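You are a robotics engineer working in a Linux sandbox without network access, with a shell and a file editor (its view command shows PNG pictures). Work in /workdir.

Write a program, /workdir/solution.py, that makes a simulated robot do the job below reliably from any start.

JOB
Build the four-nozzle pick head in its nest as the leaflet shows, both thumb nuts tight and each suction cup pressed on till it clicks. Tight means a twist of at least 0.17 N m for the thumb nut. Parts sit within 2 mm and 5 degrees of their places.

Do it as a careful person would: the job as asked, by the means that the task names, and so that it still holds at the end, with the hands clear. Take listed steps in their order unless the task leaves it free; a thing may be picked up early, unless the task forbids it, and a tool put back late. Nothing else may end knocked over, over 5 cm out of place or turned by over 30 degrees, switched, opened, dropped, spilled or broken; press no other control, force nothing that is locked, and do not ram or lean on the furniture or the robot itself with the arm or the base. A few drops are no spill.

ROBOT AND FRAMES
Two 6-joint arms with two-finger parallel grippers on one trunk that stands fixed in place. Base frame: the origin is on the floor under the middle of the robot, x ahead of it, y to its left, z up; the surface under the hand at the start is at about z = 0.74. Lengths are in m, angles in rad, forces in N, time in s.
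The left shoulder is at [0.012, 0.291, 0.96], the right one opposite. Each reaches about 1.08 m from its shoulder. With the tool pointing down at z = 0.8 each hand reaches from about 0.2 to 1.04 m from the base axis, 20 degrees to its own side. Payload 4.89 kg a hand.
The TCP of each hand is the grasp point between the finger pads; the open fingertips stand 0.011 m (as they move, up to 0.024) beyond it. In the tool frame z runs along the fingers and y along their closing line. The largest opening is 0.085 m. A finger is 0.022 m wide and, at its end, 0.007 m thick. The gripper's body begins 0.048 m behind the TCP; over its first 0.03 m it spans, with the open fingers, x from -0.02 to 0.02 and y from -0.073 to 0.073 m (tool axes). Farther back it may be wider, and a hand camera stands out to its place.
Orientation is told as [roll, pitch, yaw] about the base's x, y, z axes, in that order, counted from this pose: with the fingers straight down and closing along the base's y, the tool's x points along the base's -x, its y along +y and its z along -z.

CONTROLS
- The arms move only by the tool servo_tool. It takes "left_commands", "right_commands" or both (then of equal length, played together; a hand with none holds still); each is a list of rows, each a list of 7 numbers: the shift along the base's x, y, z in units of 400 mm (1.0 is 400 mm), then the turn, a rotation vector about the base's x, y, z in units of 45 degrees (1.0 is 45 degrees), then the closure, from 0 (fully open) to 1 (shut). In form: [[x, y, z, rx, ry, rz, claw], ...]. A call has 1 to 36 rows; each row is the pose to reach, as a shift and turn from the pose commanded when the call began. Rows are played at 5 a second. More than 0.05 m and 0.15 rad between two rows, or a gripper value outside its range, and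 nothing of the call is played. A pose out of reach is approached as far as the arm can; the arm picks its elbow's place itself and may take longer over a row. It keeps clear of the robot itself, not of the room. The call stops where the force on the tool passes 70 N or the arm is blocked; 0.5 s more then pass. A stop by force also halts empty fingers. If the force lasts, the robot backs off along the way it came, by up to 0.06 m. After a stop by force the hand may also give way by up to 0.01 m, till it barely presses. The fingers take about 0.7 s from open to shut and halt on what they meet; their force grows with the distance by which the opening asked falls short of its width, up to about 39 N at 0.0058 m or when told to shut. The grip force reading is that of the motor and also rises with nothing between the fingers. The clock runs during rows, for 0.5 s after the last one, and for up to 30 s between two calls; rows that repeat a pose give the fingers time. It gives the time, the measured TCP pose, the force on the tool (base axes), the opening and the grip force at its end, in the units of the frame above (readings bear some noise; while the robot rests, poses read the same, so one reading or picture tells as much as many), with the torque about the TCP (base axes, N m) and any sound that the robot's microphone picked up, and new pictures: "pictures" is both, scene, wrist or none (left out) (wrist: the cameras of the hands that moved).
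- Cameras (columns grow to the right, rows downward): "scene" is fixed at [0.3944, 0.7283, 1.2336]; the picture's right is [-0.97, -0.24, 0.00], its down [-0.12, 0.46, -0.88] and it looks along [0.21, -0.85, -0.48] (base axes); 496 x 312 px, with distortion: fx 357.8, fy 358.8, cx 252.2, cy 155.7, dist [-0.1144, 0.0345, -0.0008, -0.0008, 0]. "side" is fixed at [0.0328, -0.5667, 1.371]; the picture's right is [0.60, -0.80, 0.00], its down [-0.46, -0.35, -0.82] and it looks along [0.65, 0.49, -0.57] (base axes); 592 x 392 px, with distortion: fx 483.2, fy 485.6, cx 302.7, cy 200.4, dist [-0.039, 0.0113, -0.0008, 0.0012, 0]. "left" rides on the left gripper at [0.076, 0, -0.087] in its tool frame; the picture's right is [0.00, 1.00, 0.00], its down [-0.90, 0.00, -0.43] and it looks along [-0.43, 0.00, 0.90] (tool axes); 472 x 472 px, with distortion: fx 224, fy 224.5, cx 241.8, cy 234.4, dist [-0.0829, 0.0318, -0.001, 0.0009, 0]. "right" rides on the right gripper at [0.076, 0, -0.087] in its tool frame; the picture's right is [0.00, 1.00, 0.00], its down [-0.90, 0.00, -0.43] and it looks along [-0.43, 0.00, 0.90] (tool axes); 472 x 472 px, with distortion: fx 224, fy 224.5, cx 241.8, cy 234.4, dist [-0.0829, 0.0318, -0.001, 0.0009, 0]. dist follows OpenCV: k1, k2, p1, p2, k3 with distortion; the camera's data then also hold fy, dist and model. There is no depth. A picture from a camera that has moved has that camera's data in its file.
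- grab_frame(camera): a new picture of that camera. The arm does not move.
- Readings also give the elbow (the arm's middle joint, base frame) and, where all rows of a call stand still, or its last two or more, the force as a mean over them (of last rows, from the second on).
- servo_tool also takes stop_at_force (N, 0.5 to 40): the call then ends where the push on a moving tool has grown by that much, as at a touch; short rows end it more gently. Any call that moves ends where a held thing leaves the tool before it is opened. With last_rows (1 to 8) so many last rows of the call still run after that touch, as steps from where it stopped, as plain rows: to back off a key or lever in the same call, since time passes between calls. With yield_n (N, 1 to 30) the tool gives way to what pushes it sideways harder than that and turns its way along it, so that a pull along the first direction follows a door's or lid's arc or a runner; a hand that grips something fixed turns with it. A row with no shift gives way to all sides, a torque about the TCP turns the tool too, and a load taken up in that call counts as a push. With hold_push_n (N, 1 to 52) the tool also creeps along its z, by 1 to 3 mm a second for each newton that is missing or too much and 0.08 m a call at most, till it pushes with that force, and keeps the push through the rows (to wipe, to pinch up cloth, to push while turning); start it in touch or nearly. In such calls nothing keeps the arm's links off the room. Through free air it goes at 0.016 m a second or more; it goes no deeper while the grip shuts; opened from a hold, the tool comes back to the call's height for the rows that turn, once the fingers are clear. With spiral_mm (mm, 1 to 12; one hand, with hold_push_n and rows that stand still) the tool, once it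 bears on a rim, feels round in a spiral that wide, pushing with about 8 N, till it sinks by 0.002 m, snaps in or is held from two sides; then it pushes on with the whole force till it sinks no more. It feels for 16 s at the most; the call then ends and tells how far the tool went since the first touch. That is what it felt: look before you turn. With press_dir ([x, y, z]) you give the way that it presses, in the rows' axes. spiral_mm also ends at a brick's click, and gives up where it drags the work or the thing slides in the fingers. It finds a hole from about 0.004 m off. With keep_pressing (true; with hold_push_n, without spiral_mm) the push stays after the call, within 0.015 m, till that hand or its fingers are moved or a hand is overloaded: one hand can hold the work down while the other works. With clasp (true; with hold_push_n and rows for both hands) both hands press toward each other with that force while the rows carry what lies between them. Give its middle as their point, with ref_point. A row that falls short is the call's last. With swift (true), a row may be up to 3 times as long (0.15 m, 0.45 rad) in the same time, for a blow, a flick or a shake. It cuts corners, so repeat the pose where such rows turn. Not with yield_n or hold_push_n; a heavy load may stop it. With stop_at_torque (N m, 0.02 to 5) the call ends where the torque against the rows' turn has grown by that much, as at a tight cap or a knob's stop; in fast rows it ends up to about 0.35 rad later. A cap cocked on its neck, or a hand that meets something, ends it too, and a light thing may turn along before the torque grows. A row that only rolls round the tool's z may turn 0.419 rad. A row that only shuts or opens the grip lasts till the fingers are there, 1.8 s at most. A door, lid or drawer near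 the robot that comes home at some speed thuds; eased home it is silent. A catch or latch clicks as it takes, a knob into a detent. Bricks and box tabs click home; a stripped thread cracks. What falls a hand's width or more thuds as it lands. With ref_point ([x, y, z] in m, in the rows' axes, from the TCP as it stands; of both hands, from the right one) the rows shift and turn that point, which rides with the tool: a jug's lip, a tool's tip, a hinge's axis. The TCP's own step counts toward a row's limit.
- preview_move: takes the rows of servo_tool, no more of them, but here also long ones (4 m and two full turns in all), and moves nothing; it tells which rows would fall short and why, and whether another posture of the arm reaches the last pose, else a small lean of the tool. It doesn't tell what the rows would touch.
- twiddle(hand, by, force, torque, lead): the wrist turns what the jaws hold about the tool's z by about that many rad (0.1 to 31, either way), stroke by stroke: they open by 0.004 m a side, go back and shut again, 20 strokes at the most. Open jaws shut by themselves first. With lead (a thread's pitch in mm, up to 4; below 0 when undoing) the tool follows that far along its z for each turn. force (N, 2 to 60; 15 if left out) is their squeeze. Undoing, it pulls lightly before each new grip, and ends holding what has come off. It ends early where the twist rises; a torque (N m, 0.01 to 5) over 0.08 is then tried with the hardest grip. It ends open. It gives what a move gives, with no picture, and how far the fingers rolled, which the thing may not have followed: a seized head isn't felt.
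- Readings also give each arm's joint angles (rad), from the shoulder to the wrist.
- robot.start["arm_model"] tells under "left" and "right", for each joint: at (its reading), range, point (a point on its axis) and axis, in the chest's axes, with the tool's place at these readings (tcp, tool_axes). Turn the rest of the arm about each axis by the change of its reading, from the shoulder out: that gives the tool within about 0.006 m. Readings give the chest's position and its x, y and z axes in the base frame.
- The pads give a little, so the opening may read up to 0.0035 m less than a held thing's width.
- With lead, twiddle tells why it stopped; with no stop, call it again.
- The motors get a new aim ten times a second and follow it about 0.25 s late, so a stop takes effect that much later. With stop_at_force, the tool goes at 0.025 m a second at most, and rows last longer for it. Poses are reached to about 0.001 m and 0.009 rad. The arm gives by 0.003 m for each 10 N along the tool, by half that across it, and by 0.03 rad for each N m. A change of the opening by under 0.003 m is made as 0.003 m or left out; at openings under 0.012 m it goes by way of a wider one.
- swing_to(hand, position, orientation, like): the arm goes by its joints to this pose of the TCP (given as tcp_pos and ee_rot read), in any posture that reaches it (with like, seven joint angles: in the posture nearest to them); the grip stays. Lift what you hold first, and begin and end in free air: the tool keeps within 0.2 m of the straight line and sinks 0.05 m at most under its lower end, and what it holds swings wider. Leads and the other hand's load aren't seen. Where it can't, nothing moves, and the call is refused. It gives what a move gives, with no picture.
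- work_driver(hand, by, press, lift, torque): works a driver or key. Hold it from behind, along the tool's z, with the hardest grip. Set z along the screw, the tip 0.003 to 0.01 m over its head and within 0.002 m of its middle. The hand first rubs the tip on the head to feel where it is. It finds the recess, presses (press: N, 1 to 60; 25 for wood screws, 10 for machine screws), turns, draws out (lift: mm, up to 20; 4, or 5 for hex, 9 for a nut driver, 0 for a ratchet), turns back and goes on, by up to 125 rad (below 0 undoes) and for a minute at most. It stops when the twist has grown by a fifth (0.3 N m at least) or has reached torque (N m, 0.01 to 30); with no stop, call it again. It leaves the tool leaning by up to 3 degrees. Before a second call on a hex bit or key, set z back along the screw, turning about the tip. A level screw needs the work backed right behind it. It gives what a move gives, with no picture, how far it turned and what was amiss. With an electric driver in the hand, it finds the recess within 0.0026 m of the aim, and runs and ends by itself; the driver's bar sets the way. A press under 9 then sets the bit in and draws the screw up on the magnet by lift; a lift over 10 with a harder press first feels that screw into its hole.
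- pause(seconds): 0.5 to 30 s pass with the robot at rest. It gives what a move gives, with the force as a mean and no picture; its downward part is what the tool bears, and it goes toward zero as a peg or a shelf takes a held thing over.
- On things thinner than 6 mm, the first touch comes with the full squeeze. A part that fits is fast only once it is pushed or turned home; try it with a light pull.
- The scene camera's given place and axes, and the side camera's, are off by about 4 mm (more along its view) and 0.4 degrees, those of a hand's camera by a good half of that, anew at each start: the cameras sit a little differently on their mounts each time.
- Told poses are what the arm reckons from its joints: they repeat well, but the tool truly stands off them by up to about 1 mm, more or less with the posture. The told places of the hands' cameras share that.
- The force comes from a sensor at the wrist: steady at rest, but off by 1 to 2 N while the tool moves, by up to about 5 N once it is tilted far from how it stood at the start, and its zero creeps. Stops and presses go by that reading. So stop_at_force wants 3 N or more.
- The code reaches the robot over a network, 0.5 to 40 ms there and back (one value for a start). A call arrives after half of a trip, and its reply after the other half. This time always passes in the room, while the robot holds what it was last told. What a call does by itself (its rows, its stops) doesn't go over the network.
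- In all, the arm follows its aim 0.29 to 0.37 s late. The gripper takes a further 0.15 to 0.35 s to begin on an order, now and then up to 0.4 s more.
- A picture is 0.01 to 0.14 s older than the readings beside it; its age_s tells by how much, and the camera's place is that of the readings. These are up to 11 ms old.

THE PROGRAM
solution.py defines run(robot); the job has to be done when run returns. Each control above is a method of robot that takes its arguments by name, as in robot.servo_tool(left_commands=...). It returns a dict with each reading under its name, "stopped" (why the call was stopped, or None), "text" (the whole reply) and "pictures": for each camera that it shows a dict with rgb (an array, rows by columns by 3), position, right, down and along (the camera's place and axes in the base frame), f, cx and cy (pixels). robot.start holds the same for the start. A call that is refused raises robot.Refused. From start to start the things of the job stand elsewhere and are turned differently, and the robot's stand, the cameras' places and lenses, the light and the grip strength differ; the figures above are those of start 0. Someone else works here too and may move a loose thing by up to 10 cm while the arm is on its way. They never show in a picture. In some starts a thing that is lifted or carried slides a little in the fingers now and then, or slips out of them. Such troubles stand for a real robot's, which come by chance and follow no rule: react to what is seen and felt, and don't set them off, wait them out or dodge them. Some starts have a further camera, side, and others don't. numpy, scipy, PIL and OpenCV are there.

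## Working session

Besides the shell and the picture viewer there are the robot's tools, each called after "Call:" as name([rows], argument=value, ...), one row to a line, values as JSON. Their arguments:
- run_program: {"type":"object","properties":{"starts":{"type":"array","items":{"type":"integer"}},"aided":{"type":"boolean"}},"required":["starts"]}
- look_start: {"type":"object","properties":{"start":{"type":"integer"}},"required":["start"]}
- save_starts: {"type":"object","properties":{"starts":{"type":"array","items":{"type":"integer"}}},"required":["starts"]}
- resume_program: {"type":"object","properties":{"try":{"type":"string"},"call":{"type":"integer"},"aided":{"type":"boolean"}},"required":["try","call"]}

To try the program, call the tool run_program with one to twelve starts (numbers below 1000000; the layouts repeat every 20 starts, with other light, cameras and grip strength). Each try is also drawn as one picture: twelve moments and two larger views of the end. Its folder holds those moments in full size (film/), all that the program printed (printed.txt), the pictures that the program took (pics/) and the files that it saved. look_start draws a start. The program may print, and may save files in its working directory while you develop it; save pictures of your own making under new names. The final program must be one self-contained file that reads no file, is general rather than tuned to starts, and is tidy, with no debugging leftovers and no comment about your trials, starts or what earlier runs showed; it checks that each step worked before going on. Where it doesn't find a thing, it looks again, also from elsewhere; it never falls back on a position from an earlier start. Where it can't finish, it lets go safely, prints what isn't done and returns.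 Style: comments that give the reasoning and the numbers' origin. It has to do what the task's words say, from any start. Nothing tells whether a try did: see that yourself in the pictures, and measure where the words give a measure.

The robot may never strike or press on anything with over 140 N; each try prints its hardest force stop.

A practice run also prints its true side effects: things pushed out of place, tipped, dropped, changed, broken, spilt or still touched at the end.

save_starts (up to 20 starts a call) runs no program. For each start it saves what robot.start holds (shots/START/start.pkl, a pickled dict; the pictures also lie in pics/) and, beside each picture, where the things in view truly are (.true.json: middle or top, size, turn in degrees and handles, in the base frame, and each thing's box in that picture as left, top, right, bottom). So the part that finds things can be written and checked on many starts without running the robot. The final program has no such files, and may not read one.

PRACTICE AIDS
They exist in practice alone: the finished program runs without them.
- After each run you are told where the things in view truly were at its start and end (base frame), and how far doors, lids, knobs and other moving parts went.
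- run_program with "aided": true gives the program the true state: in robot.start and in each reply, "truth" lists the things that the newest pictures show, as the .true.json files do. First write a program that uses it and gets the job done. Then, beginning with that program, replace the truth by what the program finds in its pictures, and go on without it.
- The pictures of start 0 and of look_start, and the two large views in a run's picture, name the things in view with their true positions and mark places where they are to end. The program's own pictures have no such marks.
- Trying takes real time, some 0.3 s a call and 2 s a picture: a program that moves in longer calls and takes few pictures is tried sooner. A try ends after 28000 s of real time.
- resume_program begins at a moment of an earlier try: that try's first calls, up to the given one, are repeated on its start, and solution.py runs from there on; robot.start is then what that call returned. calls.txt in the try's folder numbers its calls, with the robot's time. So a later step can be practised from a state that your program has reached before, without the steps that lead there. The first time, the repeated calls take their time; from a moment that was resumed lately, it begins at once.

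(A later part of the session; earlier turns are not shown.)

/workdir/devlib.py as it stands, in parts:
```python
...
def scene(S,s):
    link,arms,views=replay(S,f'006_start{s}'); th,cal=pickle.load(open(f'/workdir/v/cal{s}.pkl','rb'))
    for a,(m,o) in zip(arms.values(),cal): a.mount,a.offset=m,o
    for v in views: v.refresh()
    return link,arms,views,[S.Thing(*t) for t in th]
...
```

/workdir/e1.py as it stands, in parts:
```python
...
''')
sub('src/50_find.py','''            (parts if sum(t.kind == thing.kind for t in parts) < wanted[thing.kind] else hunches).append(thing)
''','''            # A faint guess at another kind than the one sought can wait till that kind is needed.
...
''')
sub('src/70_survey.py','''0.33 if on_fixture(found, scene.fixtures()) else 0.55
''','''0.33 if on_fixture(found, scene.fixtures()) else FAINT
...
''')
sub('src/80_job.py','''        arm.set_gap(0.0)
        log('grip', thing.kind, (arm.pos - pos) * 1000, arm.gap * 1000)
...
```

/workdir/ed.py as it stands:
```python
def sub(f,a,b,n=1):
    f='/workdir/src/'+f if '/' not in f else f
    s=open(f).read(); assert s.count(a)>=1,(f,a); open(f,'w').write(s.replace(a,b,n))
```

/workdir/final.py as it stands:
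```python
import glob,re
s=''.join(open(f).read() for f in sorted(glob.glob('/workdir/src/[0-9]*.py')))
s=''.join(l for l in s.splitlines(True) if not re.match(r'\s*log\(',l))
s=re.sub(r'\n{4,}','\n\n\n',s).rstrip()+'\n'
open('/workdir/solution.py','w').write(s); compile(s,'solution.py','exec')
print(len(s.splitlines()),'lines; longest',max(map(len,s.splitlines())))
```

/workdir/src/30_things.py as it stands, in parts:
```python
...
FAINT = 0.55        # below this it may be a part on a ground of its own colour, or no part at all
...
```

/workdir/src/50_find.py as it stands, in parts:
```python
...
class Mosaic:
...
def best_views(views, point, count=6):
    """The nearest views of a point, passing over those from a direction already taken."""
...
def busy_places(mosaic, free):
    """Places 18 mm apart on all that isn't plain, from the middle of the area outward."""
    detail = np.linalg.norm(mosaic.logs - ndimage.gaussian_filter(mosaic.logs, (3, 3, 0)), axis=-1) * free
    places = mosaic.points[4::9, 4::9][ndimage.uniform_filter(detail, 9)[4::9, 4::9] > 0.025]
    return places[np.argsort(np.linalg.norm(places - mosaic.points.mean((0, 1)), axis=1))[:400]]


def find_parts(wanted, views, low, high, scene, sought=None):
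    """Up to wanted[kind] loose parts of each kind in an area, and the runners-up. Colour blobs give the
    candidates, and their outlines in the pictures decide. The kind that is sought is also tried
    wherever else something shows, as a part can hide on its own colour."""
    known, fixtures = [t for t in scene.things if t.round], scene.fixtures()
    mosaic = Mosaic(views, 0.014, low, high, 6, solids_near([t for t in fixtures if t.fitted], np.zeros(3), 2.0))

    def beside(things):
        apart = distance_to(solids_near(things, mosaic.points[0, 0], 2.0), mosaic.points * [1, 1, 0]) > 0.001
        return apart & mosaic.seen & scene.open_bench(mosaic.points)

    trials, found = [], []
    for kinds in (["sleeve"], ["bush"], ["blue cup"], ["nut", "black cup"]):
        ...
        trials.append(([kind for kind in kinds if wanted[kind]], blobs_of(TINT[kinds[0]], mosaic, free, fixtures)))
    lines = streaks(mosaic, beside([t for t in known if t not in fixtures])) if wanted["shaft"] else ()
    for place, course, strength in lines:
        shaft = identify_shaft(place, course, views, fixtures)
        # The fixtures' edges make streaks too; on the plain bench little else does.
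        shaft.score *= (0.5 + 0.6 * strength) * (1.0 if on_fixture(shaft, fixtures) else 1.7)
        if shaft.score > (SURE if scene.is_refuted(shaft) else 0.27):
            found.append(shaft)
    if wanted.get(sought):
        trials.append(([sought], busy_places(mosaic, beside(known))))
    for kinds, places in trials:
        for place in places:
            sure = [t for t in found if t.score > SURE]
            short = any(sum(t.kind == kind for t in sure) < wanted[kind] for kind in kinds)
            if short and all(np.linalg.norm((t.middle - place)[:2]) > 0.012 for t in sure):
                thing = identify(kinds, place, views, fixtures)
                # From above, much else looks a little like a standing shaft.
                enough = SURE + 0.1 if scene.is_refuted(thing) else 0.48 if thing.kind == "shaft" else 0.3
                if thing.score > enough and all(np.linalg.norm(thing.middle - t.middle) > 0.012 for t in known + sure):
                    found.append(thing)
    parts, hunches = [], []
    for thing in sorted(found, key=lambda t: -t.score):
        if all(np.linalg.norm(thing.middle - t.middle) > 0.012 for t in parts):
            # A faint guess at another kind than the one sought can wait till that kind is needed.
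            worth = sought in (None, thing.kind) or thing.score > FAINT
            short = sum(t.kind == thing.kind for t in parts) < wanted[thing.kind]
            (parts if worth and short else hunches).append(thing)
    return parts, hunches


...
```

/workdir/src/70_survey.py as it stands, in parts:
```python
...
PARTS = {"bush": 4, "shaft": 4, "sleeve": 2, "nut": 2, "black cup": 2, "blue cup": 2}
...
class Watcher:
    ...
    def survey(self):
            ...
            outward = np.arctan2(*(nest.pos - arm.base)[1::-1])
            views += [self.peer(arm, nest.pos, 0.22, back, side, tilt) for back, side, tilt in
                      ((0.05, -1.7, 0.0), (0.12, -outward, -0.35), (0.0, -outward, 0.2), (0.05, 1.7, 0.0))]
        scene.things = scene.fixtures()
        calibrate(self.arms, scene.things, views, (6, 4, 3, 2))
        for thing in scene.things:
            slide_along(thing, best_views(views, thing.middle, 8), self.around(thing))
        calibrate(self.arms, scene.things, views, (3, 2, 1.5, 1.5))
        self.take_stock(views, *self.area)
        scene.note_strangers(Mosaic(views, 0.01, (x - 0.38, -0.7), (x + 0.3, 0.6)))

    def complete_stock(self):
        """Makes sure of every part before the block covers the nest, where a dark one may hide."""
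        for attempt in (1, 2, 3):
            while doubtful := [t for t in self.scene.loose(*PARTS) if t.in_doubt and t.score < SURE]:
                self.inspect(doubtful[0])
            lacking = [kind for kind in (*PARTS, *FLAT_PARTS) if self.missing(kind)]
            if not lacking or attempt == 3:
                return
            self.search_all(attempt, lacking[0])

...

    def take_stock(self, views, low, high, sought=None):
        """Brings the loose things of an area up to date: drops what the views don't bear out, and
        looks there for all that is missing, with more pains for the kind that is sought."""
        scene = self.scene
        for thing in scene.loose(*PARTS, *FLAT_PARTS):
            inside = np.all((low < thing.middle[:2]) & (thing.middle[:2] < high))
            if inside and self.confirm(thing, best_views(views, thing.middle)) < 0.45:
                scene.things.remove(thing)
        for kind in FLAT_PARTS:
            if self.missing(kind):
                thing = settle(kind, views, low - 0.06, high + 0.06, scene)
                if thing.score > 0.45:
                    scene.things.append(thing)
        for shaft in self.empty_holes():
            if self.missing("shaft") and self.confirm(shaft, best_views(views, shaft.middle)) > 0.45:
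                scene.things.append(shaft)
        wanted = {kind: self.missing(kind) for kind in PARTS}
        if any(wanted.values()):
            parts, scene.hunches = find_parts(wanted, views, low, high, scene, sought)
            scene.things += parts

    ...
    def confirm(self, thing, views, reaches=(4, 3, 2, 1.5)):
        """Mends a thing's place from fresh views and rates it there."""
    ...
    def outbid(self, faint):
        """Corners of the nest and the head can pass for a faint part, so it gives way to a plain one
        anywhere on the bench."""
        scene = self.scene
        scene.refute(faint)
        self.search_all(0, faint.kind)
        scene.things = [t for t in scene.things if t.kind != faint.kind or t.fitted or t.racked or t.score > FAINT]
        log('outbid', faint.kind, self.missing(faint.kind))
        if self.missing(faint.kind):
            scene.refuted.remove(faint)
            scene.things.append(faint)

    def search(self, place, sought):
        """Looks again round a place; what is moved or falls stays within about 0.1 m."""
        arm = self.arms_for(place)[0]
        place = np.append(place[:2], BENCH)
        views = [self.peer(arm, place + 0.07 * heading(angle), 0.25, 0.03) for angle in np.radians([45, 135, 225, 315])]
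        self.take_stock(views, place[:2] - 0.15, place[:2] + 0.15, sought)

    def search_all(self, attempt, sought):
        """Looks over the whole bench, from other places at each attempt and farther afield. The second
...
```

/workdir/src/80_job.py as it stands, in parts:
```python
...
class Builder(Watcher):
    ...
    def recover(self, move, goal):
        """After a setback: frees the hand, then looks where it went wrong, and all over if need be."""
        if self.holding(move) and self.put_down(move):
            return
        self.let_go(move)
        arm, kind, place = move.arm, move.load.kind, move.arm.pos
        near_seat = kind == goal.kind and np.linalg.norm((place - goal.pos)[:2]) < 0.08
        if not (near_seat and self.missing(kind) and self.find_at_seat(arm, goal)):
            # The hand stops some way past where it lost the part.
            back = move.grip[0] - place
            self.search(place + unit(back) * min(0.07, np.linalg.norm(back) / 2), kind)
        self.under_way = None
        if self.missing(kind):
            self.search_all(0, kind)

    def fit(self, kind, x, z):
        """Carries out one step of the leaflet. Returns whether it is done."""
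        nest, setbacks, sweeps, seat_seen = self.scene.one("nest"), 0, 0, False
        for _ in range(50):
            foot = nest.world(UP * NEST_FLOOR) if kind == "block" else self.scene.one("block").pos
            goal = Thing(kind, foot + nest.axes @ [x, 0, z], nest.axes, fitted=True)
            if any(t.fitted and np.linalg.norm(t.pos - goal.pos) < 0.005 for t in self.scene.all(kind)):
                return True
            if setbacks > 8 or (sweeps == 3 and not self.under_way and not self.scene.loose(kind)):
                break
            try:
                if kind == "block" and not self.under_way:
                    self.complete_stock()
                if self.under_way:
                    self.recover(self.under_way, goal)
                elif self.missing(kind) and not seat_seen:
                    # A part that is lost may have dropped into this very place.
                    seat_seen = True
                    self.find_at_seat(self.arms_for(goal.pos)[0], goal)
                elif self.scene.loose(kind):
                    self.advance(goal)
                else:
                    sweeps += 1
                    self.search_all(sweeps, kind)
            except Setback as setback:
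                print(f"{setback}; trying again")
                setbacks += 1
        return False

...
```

Call:
run_program(starts=[1207,1300,1303,1306,1311,1312])

```text
start 1207: the program ran to its end; ended at 1136 s after 473 calls; force stops 0; side effects: none; picture: runs/033_start1207/film.png
truly, at the start (base frame, m): manifold block middle [0.69, 0.052, 0.777], turned -114.0 degrees; guide bush middle [0.474, 0.166, 0.761], turned 10.0 degrees; nozzle shaft middle [0.635, 0.308, 0.777], turned -93.0 degrees; guide bush middle [0.669, 0.364, 0.753], turned 22.0 degrees; nozzle shaft middle [0.633, 0.266, 0.777], turned -93.0 degrees; guide bush middle [0.582, 0.399, 0.753], turned -99.0 degrees; nozzle shaft middle [0.631, 0.224, 0.777], turned -93.0 degrees; guide bush middle [0.49, -0.023, 0.753], turned 174.0 degrees; nozzle shaft middle [0.628, 0.182, 0.777], turned -93.0 degrees; spacer sleeve middle [0.761, -0.091, 0.757], turned -20.0 degrees; spacer sleeve middle [0.413, -0.106, 0.757], turned -80.0 degrees; keeper bar middle [0.394, 0.155, 0.744], turned 16.0 degrees; suction cup middle [0.698, -0.11, 0.751], turned 115.0 degrees; suction cup middle [0.494, -0.277, 0.751], turned 89.0 degrees; suction cup middle [0.784, -0.165, 0.751], turned 32.0 degrees; suction cup middle [0.419, -0.196, 0.751], turned -8.0 degrees
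truly, at the end (base frame, m): manifold block middle [0.605, 0.04, 0.787], turned -90.0 degrees; guide bush middle [0.605, 0.053, 0.773], turned 10.0 degrees; nozzle shaft middle [0.605, 0.001, 0.797], turned -93.0 degrees; guide bush middle [0.605, 0.027, 0.773], turned 22.0 degrees; nozzle shaft middle [0.606, 0.027, 0.797], turned -93.0 degrees; guide bush middle [0.605, 0.001, 0.773], turned -99.0 degrees; nozzle shaft middle [0.606, 0.053, 0.797], turned -93.0 degrees; guide bush middle [0.605, 0.079, 0.773], turned 167.0 degrees; nozzle shaft middle [0.606, 0.079, 0.797], turned -93.0 degrees; spacer sleeve middle [0.605, 0.116, 0.791], turned -20.0 degrees; spacer sleeve middle [0.605, -0.036, 0.791], turned -134.0 degrees; keeper bar middle [0.605, 0.041, 0.812], turned 90.0 degrees; suction cup middle [0.605, 0.027, 0.831], turned -63.0 degrees; suction cup middle [0.605, 0.001, 0.831], turned 89.0 degrees; suction cup middle [0.606, 0.079, 0.831], turned 33.0 degrees; suction cup middle [0.606, 0.053, 0.831], turned -15.0 degrees
sabotage; trying again
sabotage; trying again
sabotage; trying again
sabotage; trying again
sabotage; trying again
sabotage; trying again
sabotage; trying again
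The pick head is built.

start 1300: the program ran to its end; ended at 1057 s after 436 calls; force stops 0; side effects: none; picture: runs/033_start1300/film.png
truly, at the start (base frame, m): manifold block middle [0.7, -0.219, 0.777], turned 92.0 degrees; guide bush middle [0.446, -0.06, 0.761], turned -105.0 degrees; nozzle shaft middle [0.706, 0.21, 0.777], turned -83.0 degrees; guide bush middle [0.601, -0.133, 0.758], turned -90.0 degrees; nozzle shaft middle [0.711, 0.168, 0.777], turned -83.0 degrees; guide bush middle [0.659, 0.308, 0.753], turned -163.0 degrees; nozzle shaft middle [0.716, 0.126, 0.777], turned -83.0 degrees; guide bush middle [0.602, -0.026, 0.758], turned -88.0 degrees; nozzle shaft middle [0.722, 0.085, 0.777], turned -83.0 degrees; spacer sleeve middle [0.457, -0.209, 0.757], turned -48.0 degrees; spacer sleeve middle [0.737, -0.083, 0.757], turned -39.0 degrees; keeper bar middle [0.43, -0.07, 0.744], turned -145.0 degrees; suction cup middle [0.592, -0.223, 0.76], turned -5.0 degrees; suction cup middle [0.527, -0.23, 0.751], turned 167.0 degrees; suction cup middle [0.76, -0.214, 0.751], turned 105.0 degrees; suction cup middle [0.751, -0.16, 0.751], turned 62.0 degrees
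truly, at the end (base frame, m): manifold block middle [0.605, -0.06, 0.787], turned 90.0 degrees; guide bush middle [0.605, -0.021, 0.773], turned -105.0 degrees; nozzle shaft middle [0.605, -0.099, 0.797], turned -63.0 degrees; guide bush middle [0.605, -0.073, 0.773], turned -124.0 degrees; nozzle shaft middle [0.605, -0.073, 0.797], turned -82.0 degrees; guide bush middle [0.605, -0.047, 0.773], turned -164.0 degrees; nozzle shaft middle [0.605, -0.047, 0.797], turned -82.0 degrees; guide bush middle [0.605, -0.099, 0.773], turned 37.0 degrees; nozzle shaft middle [0.605, -0.021, 0.797], turned -82.0 degrees; spacer sleeve middle [0.605, -0.136, 0.791], turned -48.0 degrees; spacer sleeve middle [0.605, 0.016, 0.791], turned -39.0 degrees; keeper bar middle [0.605, -0.06, 0.812], turned -90.0 degrees; suction cup middle [0.605, -0.021, 0.831], turned -14.0 degrees; suction cup middle [0.605, -0.047, 0.831], turned 167.0 degrees; suction cup middle [0.605, -0.073, 0.831], turned 105.0 degrees; suction cup middle [0.605, -0.099, 0.831], turned 163.0 degrees
sabotage; trying again
sabotage; trying again
the shaft met something on the bench; trying again
the shaft met something on the bench; trying again
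the shaft met something on the bench; trying again
the nut is not where it was; trying again
sabotage; trying again
sabotage; trying again
The pick head is built.

start 1303: the program ran to its end; ended at 1160 s after 494 calls; force stops 0; side effects: none; picture: runs/033_start1303/film.png
truly, at the start (base frame, m): manifold block middle [0.74, 0.018, 0.777], turned -82.0 degrees; guide bush middle [0.549, 0.372, 0.753], turned -23.0 degrees; nozzle shaft middle [0.521, 0.206, 0.777], turned -95.0 degrees; guide bush middle [0.684, 0.111, 0.753], turned -71.0 degrees; nozzle shaft middle [0.518, 0.164, 0.777], turned -95.0 degrees; guide bush middle [0.464, 0.038, 0.748], turned 167.0 degrees; nozzle shaft middle [0.515, 0.122, 0.777], turned -95.0 degrees; guide bush middle [0.679, 0.365, 0.753], turned 149.0 degrees; nozzle shaft middle [0.511, 0.08, 0.777], turned -95.0 degrees; spacer sleeve middle [0.654, 0.058, 0.747], turned 93.0 degrees; spacer sleeve middle [0.567, -0.191, 0.767], turned 148.0 degrees; keeper bar middle [0.418, -0.197, 0.744], turned 78.0 degrees; suction cup middle [0.407, -0.246, 0.759], turned -92.0 degrees; suction cup middle [0.391, -0.338, 0.751], turned -147.0 degrees; suction cup middle [0.657, -0.379, 0.751], turned -165.0 degrees; suction cup middle [0.575, -0.12, 0.761], turned 24.0 degrees
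truly, at the end (base frame, m): manifold block middle [0.605, -0.01, 0.787], turned -90.0 degrees; guide bush middle [0.605, 0.003, 0.773], turned -24.0 degrees; nozzle shaft middle [0.606, -0.049, 0.797], turned -94.0 degrees; guide bush middle [0.605, -0.049, 0.773], turned -12.0 degrees; nozzle shaft middle [0.606, -0.023, 0.797], turned -93.0 degrees; guide bush middle [0.605, -0.023, 0.773], turned 156.0 degrees; nozzle shaft middle [0.606, 0.003, 0.797], turned -95.0 degrees; guide bush middle [0.606, 0.029, 0.773], turned 149.0 degrees; nozzle shaft middle [0.606, 0.029, 0.797], turned -85.0 degrees; spacer sleeve middle [0.605, -0.086, 0.791], turned 122.0 degrees; spacer sleeve middle [0.606, 0.066, 0.791], turned 145.0 degrees; keeper bar middle [0.605, -0.01, 0.812], turned 90.0 degrees; suction cup middle [0.606, -0.023, 0.831], turned 170.0 degrees; suction cup middle [0.605, 0.003, 0.831], turned -146.0 degrees; suction cup middle [0.606, 0.029, 0.832], turned -165.0 degrees; suction cup middle [0.605, -0.049, 0.831], turned 70.0 degrees
sabotage; trying again
the bush is not where it was; trying again
sabotage; trying again
sabotage; trying again
sabotage; trying again
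sabotage; trying again
The pick head is built.

start 1306: the program ran to its end; ended at 1183 s after 493 calls; force stops 0; side effects: none; picture: runs/033_start1306/film.png
truly, at the start (base frame, m): manifold block middle [0.73, 0.006, 0.777], turned -89.0 degrees; guide bush middle [0.57, 0.098, 0.748], turned -87.0 degrees; nozzle shaft middle [0.661, 0.247, 0.777], turned -87.0 degrees; guide bush middle [0.523, 0.045, 0.753], turned -90.0 degrees; nozzle shaft middle [0.664, 0.205, 0.777], turned -87.0 degrees; guide bush middle [0.5, -0.075, 0.753], turned -24.0 degrees; nozzle shaft middle [0.666, 0.163, 0.777], turned -87.0 degrees; guide bush middle [0.741, 0.208, 0.753], turned -165.0 degrees; nozzle shaft middle [0.668, 0.121, 0.777], turned -87.0 degrees; spacer sleeve middle [0.596, -0.285, 0.767], turned -49.0 degrees; spacer sleeve middle [0.662, -0.218, 0.757], turned -127.0 degrees; keeper bar middle [0.523, 0.185, 0.744], turned 98.0 degrees; suction cup middle [0.451, -0.118, 0.751], turned -96.0 degrees; suction cup middle [0.529, 0.007, 0.751], turned -96.0 degrees; suction cup middle [0.492, -0.116, 0.751], turned -128.0 degrees; suction cup middle [0.432, -0.169, 0.751], turned -47.0 degrees
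truly, at the end (base frame, m): manifold block middle [0.605, -0.06, 0.787], turned -90.0 degrees; guide bush middle [0.605, -0.099, 0.773], turned -94.0 degrees; nozzle shaft middle [0.605, -0.1, 0.797], turned -85.0 degrees; guide bush middle [0.605, -0.021, 0.773], turned -91.0 degrees; nozzle shaft middle [0.605, -0.073, 0.797], turned -85.0 degrees; guide bush middle [0.605, -0.048, 0.773], turned -23.0 degrees; nozzle shaft middle [0.606, -0.048, 0.797], turned -85.0 degrees; guide bush middle [0.605, -0.074, 0.773], turned -164.0 degrees; nozzle shaft middle [0.605, -0.021, 0.797], turned -86.0 degrees; spacer sleeve middle [0.605, 0.015, 0.791], turned -49.0 degrees; spacer sleeve middle [0.605, -0.137, 0.791], turned -121.0 degrees; keeper bar middle [0.605, -0.061, 0.812], turned 90.0 degrees; suction cup middle [0.605, -0.073, 0.831], turned -97.0 degrees; suction cup middle [0.606, -0.048, 0.831], turned -140.0 degrees; suction cup middle [0.605, -0.021, 0.831], turned -127.0 degrees; suction cup middle [0.605, -0.1, 0.831], turned 78.0 degrees
sabotage; trying again
sabotage; trying again
sabotage; trying again
the nut is not plain to see in its place; trying again
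sabotage; trying again
The pick head is built.

start 1311: the program ran to its end; ended at 1022 s after 424 calls; force stops 0; side effects: none; picture: runs/033_start1311/film.png
truly, at the start (base frame, m): manifold block middle [0.846, 0.023, 0.777], turned 89.0 degrees; guide bush middle [0.793, 0.063, 0.753], turned 74.0 degrees; nozzle shaft middle [0.808, 0.391, 0.777], turned -97.0 degrees; guide bush middle [0.87, 0.235, 0.753], turned -22.0 degrees; nozzle shaft middle [0.802, 0.35, 0.777], turned -97.0 degrees; guide bush middle [0.655, 0.116, 0.753], turned -115.0 degrees; nozzle shaft middle [0.797, 0.308, 0.777], turned -97.0 degrees; guide bush middle [0.623, -0.053, 0.753], turned 74.0 degrees; nozzle shaft middle [0.792, 0.266, 0.777], turned -97.0 degrees; spacer sleeve middle [0.844, 0.148, 0.757], turned 173.0 degrees; spacer sleeve middle [0.615, 0.133, 0.757], turned 33.0 degrees; keeper bar middle [0.534, 0.237, 0.744], turned 110.0 degrees; suction cup middle [0.925, -0.148, 0.751], turned 127.0 degrees; suction cup middle [0.715, -0.221, 0.76], turned -41.0 degrees; suction cup middle [0.859, -0.134, 0.751], turned -87.0 degrees; suction cup middle [0.648, 0.044, 0.751], turned -15.0 degrees
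truly, at the end (base frame, m): manifold block middle [0.755, 0.09, 0.787], turned 90.0 degrees; guide bush middle [0.755, 0.129, 0.773], turned 150.0 degrees; nozzle shaft middle [0.756, 0.077, 0.797], turned -113.0 degrees; guide bush middle [0.755, 0.051, 0.773], turned -50.0 degrees; nozzle shaft middle [0.755, 0.103, 0.797], turned -97.0 degrees; guide bush middle [0.755, 0.103, 0.773], turned -115.0 degrees; nozzle shaft middle [0.756, 0.051, 0.797], turned -140.0 degrees; guide bush middle [0.755, 0.077, 0.773], turned 75.0 degrees; nozzle shaft middle [0.756, 0.129, 0.797], turned -97.0 degrees; spacer sleeve middle [0.755, 0.166, 0.791], turned 173.0 degrees; spacer sleeve middle [0.755, 0.014, 0.791], turned 33.0 degrees; keeper bar middle [0.756, 0.09, 0.812], turned 90.0 degrees; suction cup middle [0.755, 0.077, 0.832], turned 128.0 degrees; suction cup middle [0.756, 0.051, 0.831], turned 9.0 degrees; suction cup middle [0.755, 0.129, 0.832], turned -87.0 degrees; suction cup middle [0.755, 0.103, 0.831], turned -15.0 degrees
the bush is not where it was; trying again
sabotage; trying again
sabotage; trying again
sabotage; trying again
sabotage; trying again
the right hand was stopped: stopped in row 8 (right hand): the held thing left the tool; the commanded pose is now the measured one; trying again
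sabotage; trying again
The pick head is built.

start 1312: the program ran to its end; ended at 857 s after 325 calls; force stops 0; side effects: none; picture: runs/033_start1312/film.png
truly, at the start (base frame, m): manifold block middle [0.863, -0.031, 0.777], turned -80.0 degrees; guide bush middle [0.786, 0.329, 0.753], turned -72.0 degrees; nozzle shaft middle [0.65, 0.295, 0.777], turned -75.0 degrees; guide bush middle [0.67, -0.089, 0.753], turned -137.0 degrees; nozzle shaft middle [0.662, 0.254, 0.777], turned -75.0 degrees; guide bush middle [0.758, 0.114, 0.753], turned -159.0 degrees; nozzle shaft middle [0.673, 0.214, 0.777], turned -75.0 degrees; guide bush middle [0.75, 0.027, 0.763], turned -178.0 degrees; nozzle shaft middle [0.684, 0.173, 0.777], turned -75.0 degrees; spacer sleeve middle [0.799, 0.025, 0.757], turned 50.0 degrees; spacer sleeve middle [0.841, 0.089, 0.757], turned -55.0 degrees; keeper bar middle [0.553, 0.019, 0.744], turned 161.0 degrees; suction cup middle [0.85, -0.39, 0.751], turned -9.0 degrees; suction cup middle [0.754, -0.385, 0.751], turned -172.0 degrees; suction cup middle [0.685, -0.017, 0.751], turned 7.0 degrees; suction cup middle [0.867, -0.234, 0.751], turned 36.0 degrees
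truly, at the end (base frame, m): manifold block middle [0.755, -0.01, 0.787], turned -90.0 degrees; guide bush middle [0.755, -0.049, 0.773], turned -75.0 degrees; nozzle shaft middle [0.755, -0.049, 0.797], turned -75.0 degrees; guide bush middle [0.755, 0.003, 0.773], turned -138.0 degrees; nozzle shaft middle [0.755, -0.023, 0.797], turned -76.0 degrees; guide bush middle [0.755, 0.029, 0.773], turned -158.0 degrees; nozzle shaft middle [0.754, 0.003, 0.797], turned -76.0 degrees; guide bush middle [0.755, -0.023, 0.773], turned 180.0 degrees; nozzle shaft middle [0.754, 0.029, 0.797], turned -72.0 degrees; spacer sleeve middle [0.755, 0.066, 0.791], turned 125.0 degrees; spacer sleeve middle [0.755, -0.086, 0.791], turned -55.0 degrees; keeper bar middle [0.755, -0.01, 0.812], turned 90.0 degrees; suction cup middle [0.755, 0.029, 0.831], turned -11.0 degrees; suction cup middle [0.755, -0.049, 0.831], turned -171.0 degrees; suction cup middle [0.755, -0.023, 0.831], turned 16.0 degrees; suction cup middle [0.754, 0.003, 0.831], turned 36.0 degrees
sabotage; trying again
sabotage; trying again
sabotage; trying again
The pick head is built.
```

```bash
cd /workdir; cp -r src src_v11; grep -n -B14 -A16 'met something' runs/033_start1300/dev.txt | cut -c1-200 | sed -n 1,60p; grep -h -e outbid -e SHOVE -e review -e cpu runs/033_*/dev.txt | cut -c1-330
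```

```text
67-#201 44s seated shaft [0.69 0.6 0.48 0.42 0.32 0.3 0.23 0.16 0.16 0.12]
68-#201 44s ==== STEP 7 shaft 201
69-#204 44s hover shaft left [0 0 0] 0.605
70-#206 44s grip shaft [-0.038 0.444 0.21] 8.1
71-#208 44s tap [-0.408 0.399 -0.2] [0.8 -0.4 1.1] stopped in row 1 (left hand): touch
72-#211 44s follow [0.049 0.008 0]
73-#213 45s seated shaft [0.58 0.48 0.47 0.39 0.33 0.32 0.29 0.28 0.22 0.21]
74-#213 45s ==== STEP 8 shaft 213
75-#216 45s hover shaft left [0 0 0] 0.549
76-#218 45s grip shaft [0.157 -0.221 -0.19] 8.1
77-#221 45s SABOTAGE shaft 6 18 [0.679 0.125 0.844]
78-#222 45s still held 0.0059
79-#222 45s PRINT sabotage; trying again
80-#224 45s tap [0.71 -0.223 17] [0.3 -0.3 1.4] stopped in row 1 (left hand): touch
81:#224 45s PRINT the shaft met something on the bench; trying again
82-#226 46s tap [0.11 -0.223 16.9] [0.4 0.1 1.1] stopped in row 1 (left hand): touch
83:#226 46s PRINT the shaft met something on the bench; trying again
84-#228 46s tap [0.31 -0.123 16.7] [0.1 -0.7 2.3] stopped in row 1 (left hand): touch
85:#228 46s PRINT the shaft met something on the bench; trying again
86-#240 68s hover shaft left [-0.174 0.044 0] 0.642
87-#242 68s grip shaft [-0.138 -0.233 -0.39] 8.1
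88-#244 68s tap [-0.272 -0.129 -0.2] [0.7 0.3 1] stopped in row 1 (left hand): touch
89-#247 68s follow [0.117 0.881 0]
90-#249 68s seated shaft [0.66 0.57 0.48 0.4 0.35 0.32 0.23 0.22 0.2 0.16]
91-#249 68s ==== STEP 9 sleeve 249
92-#252 69s hover sleeve left [-0.567 0.659 0] 0.931
93-#254 69s grip sleeve [0.384 -0.45 0.7] 14
94-#256 69s tap [0.64 0.149 -0.3] [0.5 0.3 1.7] stopped in row 2 (left hand): touch
95-#259 69s seated sleeve [0.7 0.56 0.39 0.36 0.32 0.35 0.38 0.36 0.29 0.25]
96-#259 69s ==== STEP 10 sleeve 259
97-#263 69s hover sleeve right [-0.066 0.86 0] 0.925
98-#265 69s grip sleeve [-0.297 0.237 0.057] 14
99-#267 69s tap [0.194 -0.077 -0.4] [-0.3 0.3 1.8] stopped in row 2 (right hand): touch
100-#270 69s seated sleeve [0.7 0.46 0.31 0.3 0.25 0.24 0.21 0.22 0.17 0.18]
101-#270 69s ==== STEP 11 bar 270
#345 570s outbid nut 0
#471 580s review block 0.91 bush 0.00 bush 0.00 bush 0.00 bush 0.00 shaft 0.00 shaft 0.00 shaft 0.00 shaft 0.00 sleeve 0.00 sleeve 0.00 bar 0.98 nut 0.79 nut 0.74 black cup 0.80 black cup 0.88 blue cup 0.62 blue cup 0.60
#473 581s cpu 581
#434 82s review block 0.98 bush 0.00 bush 0.00 bush 0.00 bush 0.00 shaft 0.00 shaft 0.00 shaft 0.00 shaft 0.00 sleeve 0.00 sleeve 0.00 bar 0.99 nut 0.84 nut 0.85 black cup 0.88 black cup 0.90 blue cup 0.62 blue cup 0.61
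#436 82s cpu 82
#493 97s review block 0.89 bush 0.00 bush 0.00 bush 0.00 bush 0.00 shaft 0.00 shaft 0.00 shaft 0.00 shaft 0.00 sleeve 0.00 sleeve 0.00 bar 0.96 nut 0.85 nut 0.72 black cup 0.83 black cup 0.81 blue cup 0.61 blue cup 0.60
#494 97s cpu 97
#80 436s outbid nut 1
#492 471s review block 0.94 bush 0.00 bush 0.00 bush 0.00 bush 0.00 shaft 0.00 shaft 0.00 shaft 0.00 shaft 0.00 sleeve 0.00 sleeve 0.00 bar 0.97 nut 0.81 nut 0.73 black cup 0.88 black cup 0.88 blue cup 0.61 blue cup 0.61
#493 472s cpu 472
#422 93s review block 0.96 bush 0.00 bush 0.00 bush 0.00 bush 0.00 shaft 0.00 shaft 0.00 shaft 0.00 shaft 0.00 sleeve 0.00 sleeve 0.00 bar 0.98 nut 0.89 nut 0.74 black cup 0.85 black cup 0.89 blue cup 0.64 blue cup 0.60
#424 94s cpu 94
#323 42s review block 0.97 bush 0.00 bush 0.00 bush 0.00 bush 0.00 shaft 0.00 shaft 0.00 shaft 0.00 shaft 0.00 sleeve 0.00 sleeve 0.00 bar 0.98 nut 0.91 nut 0.91 black cup 0.89 black cup 0.93 blue cup 0.63 blue cup 0.59
#325 42s cpu 42
```

```bash
cd /workdir && grep -v ' tap ' runs/033_start1306/dev.txt | cut -c1-250 | sed -n 1,24p;  grep -v ' tap ' runs/033_start1207/dev.txt | grep -B10 -A12 outbid | cut -c1-200
```

```text
#49 56s ==== STEP 0 block 49
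#49 56s stock nes 0.63 sha 0.84 rac 0.99 blo 0.95 bar 0.92 sha 0.68 sha 0.66 sha 0.73 sha 0.69 sle 0.96 bla 0.96 bla 0.94 sle 0.94 nut 0.93 blu 0.90 blu 0.89 bus 0.88 bus 0.85 bus 0.80 bus 0.79 nut 0.58
#55 58s inspect nut [0.614 -0.088 0.75] [0 0 1] 0.53
#80 436s outbid nut 1
#80 437s ASIDE nut [0.614 -0.088 0.75] [0 0 1] -> [0.445 -0.01 0.74] [0 0 1]
#84 437s hover nut right [0.023 0.036 0] 0.643
#87 437s grip nut [-0.628 0.496 0.644] 24.8
#90 437s SABOTAGE nut 3 8 [0.589 -0.077 0.8]
#91 437s PRINT sabotage; trying again
#104 440s inspect nut [0.597 -0.074 0.763] [0.999 0.018 -0.027] 0.81
#104 441s ASIDE nut [0.597 -0.074 0.763] [0.999 0.018 -0.027] -> [0.438 -0.01 0.752] [1 0.018 0]
#107 441s hover nut right [-0.015 -0.019 0] 0.735
#110 441s grip nut [0.267 0.276 0.084] 24.8
#115 441s placed nut [0.438 -0.003 0.752] 0.861
#118 441s hover block right [-0.562 0.096 0] 0.931
#120 441s grip block [-0.54 -0.137 0.191] 33.9
#125 441s follow [0 0.078 0]
#125 441s seated block [0.95 0.67 0.46 0.28]
#125 441s ==== STEP 1 bush 125
#128 442s hover bush right [-0.313 0.027 0] 0.798
#130 442s grip bush [-0.212 0.275 -0.084] 16
#133 442s SABOTAGE bush 2 10 [0.522 0.045 0.802]
#134 442s PRINT sabotage; trying again
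#146 443s hover bush right [-0.181 -0.153 0] 0.739
#284 62s SABOTAGE nut 7 13 [0.567 0.064 0.865]
#285 62s PRINT sabotage; trying again
#292 62s seated nut [0 0 0]
#303 180s hover nut left [0.088 0.074 0] 0.959
#305 180s grip nut [0.27 0.372 -0.019] 24.8
#308 180s twiddle [605.5 115.9 849.7] 0.0382 fingers rolled: 6.999 / strokes: 3
#311 180s twiddle [605.7 115.7 847.2] 0.0382 fingers rolled: 16.406 / strokes: 6
#314 180s twiddle [604.6 116.3 846.6] 0.0374 fingers rolled: 14.975 / strokes: 7 / stopped: the twist at the wrist rose to the torque asked for
#315 180s ==== STEP 13 nut 315
#319 182s inspect nut [0.587 -0.031 0.77] [-0.996 0.015 0.091] 0.428
#345 570s outbid nut 0
#351 571s inspect nut [0.322 0.022 0.74] [0 0 1] 0.966
#354 571s hover nut left [0.106 -0.066 0] 0.94
#357 571s grip nut [-0.64 0.098 0.281] 24.8
#360 571s twiddle [604.7 -35.51 849.1] 0.0374 fingers rolled: 6.999 / strokes: 4
#363 572s twiddle [604.9 -35.21 846.9] 0.0374 fingers rolled: 16.581 / strokes: 6
#366 572s twiddle [605 -35.51 846.5] 0.0374 fingers rolled: 14.434 / strokes: 8 / stopped: the twist at the wrist rose to the torque asked for
#367 572s ==== STEP 14 black cup 367
#370 572s hover black cup left [-0.035 -0.248 0] 0.982
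#372 572s grip black cup [-0.175 -0.057 0.067] 16.6
#375 572s SABOTAGE black cup 6 9 [0.644 0.001 0.867]
#376 572s PRINT sabotage; trying again
#391 575s hover black cup right [0.275 -0.096 0] 0.972
```

```bash
cd /workdir && cat > e2.py <<'E'
from ed import sub
sub('src/50_find.py','''def find_parts(wanted, views, low, high, scene, sought=None):
    """Up to wanted[kind] loose parts of each kind in an area, and the runners-up. Colour blobs give the
    candidates, and their outlines in the pictures decide. The kind that is sought is also tried
    wherever else something shows, as a part can hide on its own colour."""
''','''def find_parts(wanted, views, low, high, scene, sought):
    """Up to wanted[kind] loose parts of each kind in an area, and the runners-up. Colour blobs give the
    candidates, and their outlines in the pictures decide. Faint ones only count for the kinds that are
    sought. A single such kind is also tried wherever else something shows, as it can hide on its own colour."""
''')
sub('src/50_find.py','''    if wanted.get(sought):
        trials.append(([sought], busy_places(mosaic, beside(known))))
''','''    if len(sought) == 1 and wanted.get(sought[0]):
        trials.append((sought, busy_places(mosaic, beside(known))))
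''')
sub('src/50_find.py','''            # A faint guess at another kind than the one sought can wait till that kind is needed.
            worth = sought in (None, thing.kind) or thing.score > FAINT
            short = sum(t.kind == thing.kind for t in parts) < wanted[thing.kind]
            (parts if worth and short else hunches).append(thing)
''','''            short = sum(t.kind == thing.kind for t in parts) < wanted[thing.kind]
            (parts if short and (thing.kind in sought or thing.score > FAINT) else hunches).append(thing)
''')
sub('src/70_survey.py','self.take_stock(views, *self.area)','self.take_stock(views, *self.area, list(PARTS))')
sub('src/70_survey.py','self.search_all(attempt, lacking[0])','self.search_all(attempt, lacking[:1])')
sub('src/70_survey.py','''    def take_stock(self, views, low, high, sought=None):''','''    def take_stock(self, views, low, high, sought):''')
sub('src/70_survey.py','with more pains for the kind that is sought."""','with more pains for the kinds that are sought."""')
sub('src/70_survey.py','''        self.search_all(0, faint.kind)
        scene.things = [t for t in scene.things if t.kind != faint.kind or t.fitted or t.racked or t.score > FAINT]
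''','''        self.search_all(0, [])
''')
sub('src/70_survey.py','''    def search(self, place, sought):''','''    def search(self, place, kind):''')
sub('src/70_survey.py','place[:2] + 0.15, sought)','place[:2] + 0.15, [kind])')
sub('src/80_job.py','self.search_all(0, kind)','self.search_all(0, [kind])')
sub('src/80_job.py','self.search_all(sweeps, kind)','self.search_all(sweeps, [kind])')
E
python3 e2.py; grep -n 'search_all\|take_stock\|find_parts' src/*.py; cat t69.py
```

```text
src/50_find.py:333:def find_parts(wanted, views, low, high, scene, sought):
src/70_survey.py:100:        self.take_stock(views, *self.area, list(PARTS))
src/70_survey.py:111:            self.search_all(attempt, lacking[:1])
src/70_survey.py:116:    def take_stock(self, views, low, high, sought):
src/70_survey.py:134:            parts, scene.hunches = find_parts(wanted, views, low, high, scene, sought)
src/70_survey.py:188:        self.search_all(0, [])
src/70_survey.py:199:        self.take_stock(views, place[:2] - 0.15, place[:2] + 0.15, [kind])
src/70_survey.py:201:    def search_all(self, attempt, sought):
src/70_survey.py:209:        self.take_stock(views, self.area[0] - 0.03 * attempt, self.area[1] + 0.03 * attempt, sought)
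src/80_job.py:339:            self.search_all(0, [kind])
src/80_job.py:364:                    self.search_all(sweeps, [kind])
# survey regression against the truth
from devlib import *
import sys,time
S=lib(); S.log=lambda *a:None
runs=[r.split('/')[-2] for r in sorted(glob.glob('runs/02[378]*/log.pkl')+glob.glob('runs/031*/log.pkl'),reverse=True)]
by={}
for r in runs: by.setdefault(int(r.split('start')[1])%20,r)
for lay in sorted(by)[int(sys.argv[1])::2]:
    run=by[lay]; job=S.Builder(Rob(run)); t0=time.time()
    try: job.survey()
    except AssertionError: print(run,'skip'); continue
    tr=np.array([t['centre'] for t in truth(lay) if t['name'] in('guide bush','nozzle shaft','spacer sleeve','suction cup','keeper bar')])
    errs=[(np.linalg.norm(tr-t.middle,axis=1).min()*1000,t.kind) for t in job.scene.things if t.kind in('bush','shaft','sleeve','black cup','blue cup','bar')]
    print(run,len(job.scene.things),'%.0fs'%(time.time()-t0),'worst %.1f %s'%max(errs),'nuts',[(round(t.middle[2],3),round(t.axis[2],2),round(t.score,2)) for t in job.scene.all('nut')],flush=True)
```

```bash
cd /workdir && cat > e3.py <<'E'
from ed import sub
sub('src/70_survey.py','''            if inside and self.confirm(thing, best_views(views, thing.middle)) < 0.45:
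''','''            enough = 0.3 if thing.views and thing.score < FAINT else 0.45       # it was faint from close by, too
            if inside and self.confirm(thing, best_views(views, thing.middle)) < enough:
''')
E
python3 e3.py; python3 final.py; ./build.sh main_dev.py; (python3 t69.py 0 > v/r0.txt 2>&1 & python3 t69.py 1 > v/r1.txt 2>&1; wait); cat v/r0.txt v/r1.txt | sed 's/np.float64//g'
```

```text
2086 lines; longest 120
027_start2040 21 33s worst 1.6 bush nuts [((0.747), (1.0), (0.92)), ((0.747), (1.0), (0.82))]
031_start1202 21 27s worst 1.3 black cup nuts [((0.747), (1.0), (0.94)), ((0.747), (1.0), (0.83))]
023_start1104 21 28s worst 1.6 blue cup nuts [((0.747), (1.0), (0.87)), ((0.747), (1.0), (0.86))]
028_start4046 21 59s worst 1.1 black cup nuts [((0.747), (1.0), (0.93)), ((0.757), (1.0), (0.54))]
028_start4008 21 54s worst 1.0 shaft nuts [((0.747), (1.0), (0.94)), ((0.757), (1.0), (0.5))]
023_start2010 21 21s worst 1.0 blue cup nuts [((0.747), (1.0), (0.93)), ((0.747), (-1.0), (0.91))]
031_start4013 21 22s worst 0.9 blue cup nuts [((0.747), (1.0), (0.91)), ((0.747), (1.0), (0.9))]
031_start4015 21 22s worst 1.0 black cup nuts [((0.747), (1.0), (0.95)), ((0.751), (0.68), (0.91))]
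028_start4038 21 37s worst 1.5 shaft nuts [((0.747), (1.0), (0.92)), ((0.757), (1.0), (0.9))]
028_start4021 21 33s worst 0.9 black cup nuts [((0.747), (1.0), (0.92)), ((0.747), (1.0), (0.88))]
027_start2023 21 27s worst 1.0 bush nuts [((0.747), (1.0), (0.94)), ((0.747), (1.0), (0.91))]
031_start1205 21 34s worst 1.3 blue cup nuts [((0.747), (1.0), (0.93)), ((0.747), (1.0), (0.92))]
031_start1207 21 27s worst 0.8 blue cup nuts [((0.747), (1.0), (0.85)), ((0.747), (1.0), (0.83))]
031_start4009 21 25s worst 1.2 black cup nuts [((0.747), (1.0), (0.95)), ((0.747), (1.0), (0.9))]
027_start2051 21 27s worst 1.2 black cup nuts [((0.747), (1.0), (0.9)), ((0.747), (1.0), (0.87))]
031_start1214 21 22s worst 0.9 shaft nuts [((0.747), (1.0), (0.9)), ((0.747), (1.0), (0.89))]
031_start4016 21 20s worst 1.2 blue cup nuts [((0.751), (0.69), (0.93)), ((0.747), (1.0), (0.93))]
027_start2059 21 25s worst 0.8 blue cup nuts [((0.747), (1.0), (0.94)), ((0.747), (1.0), (0.93))]
```

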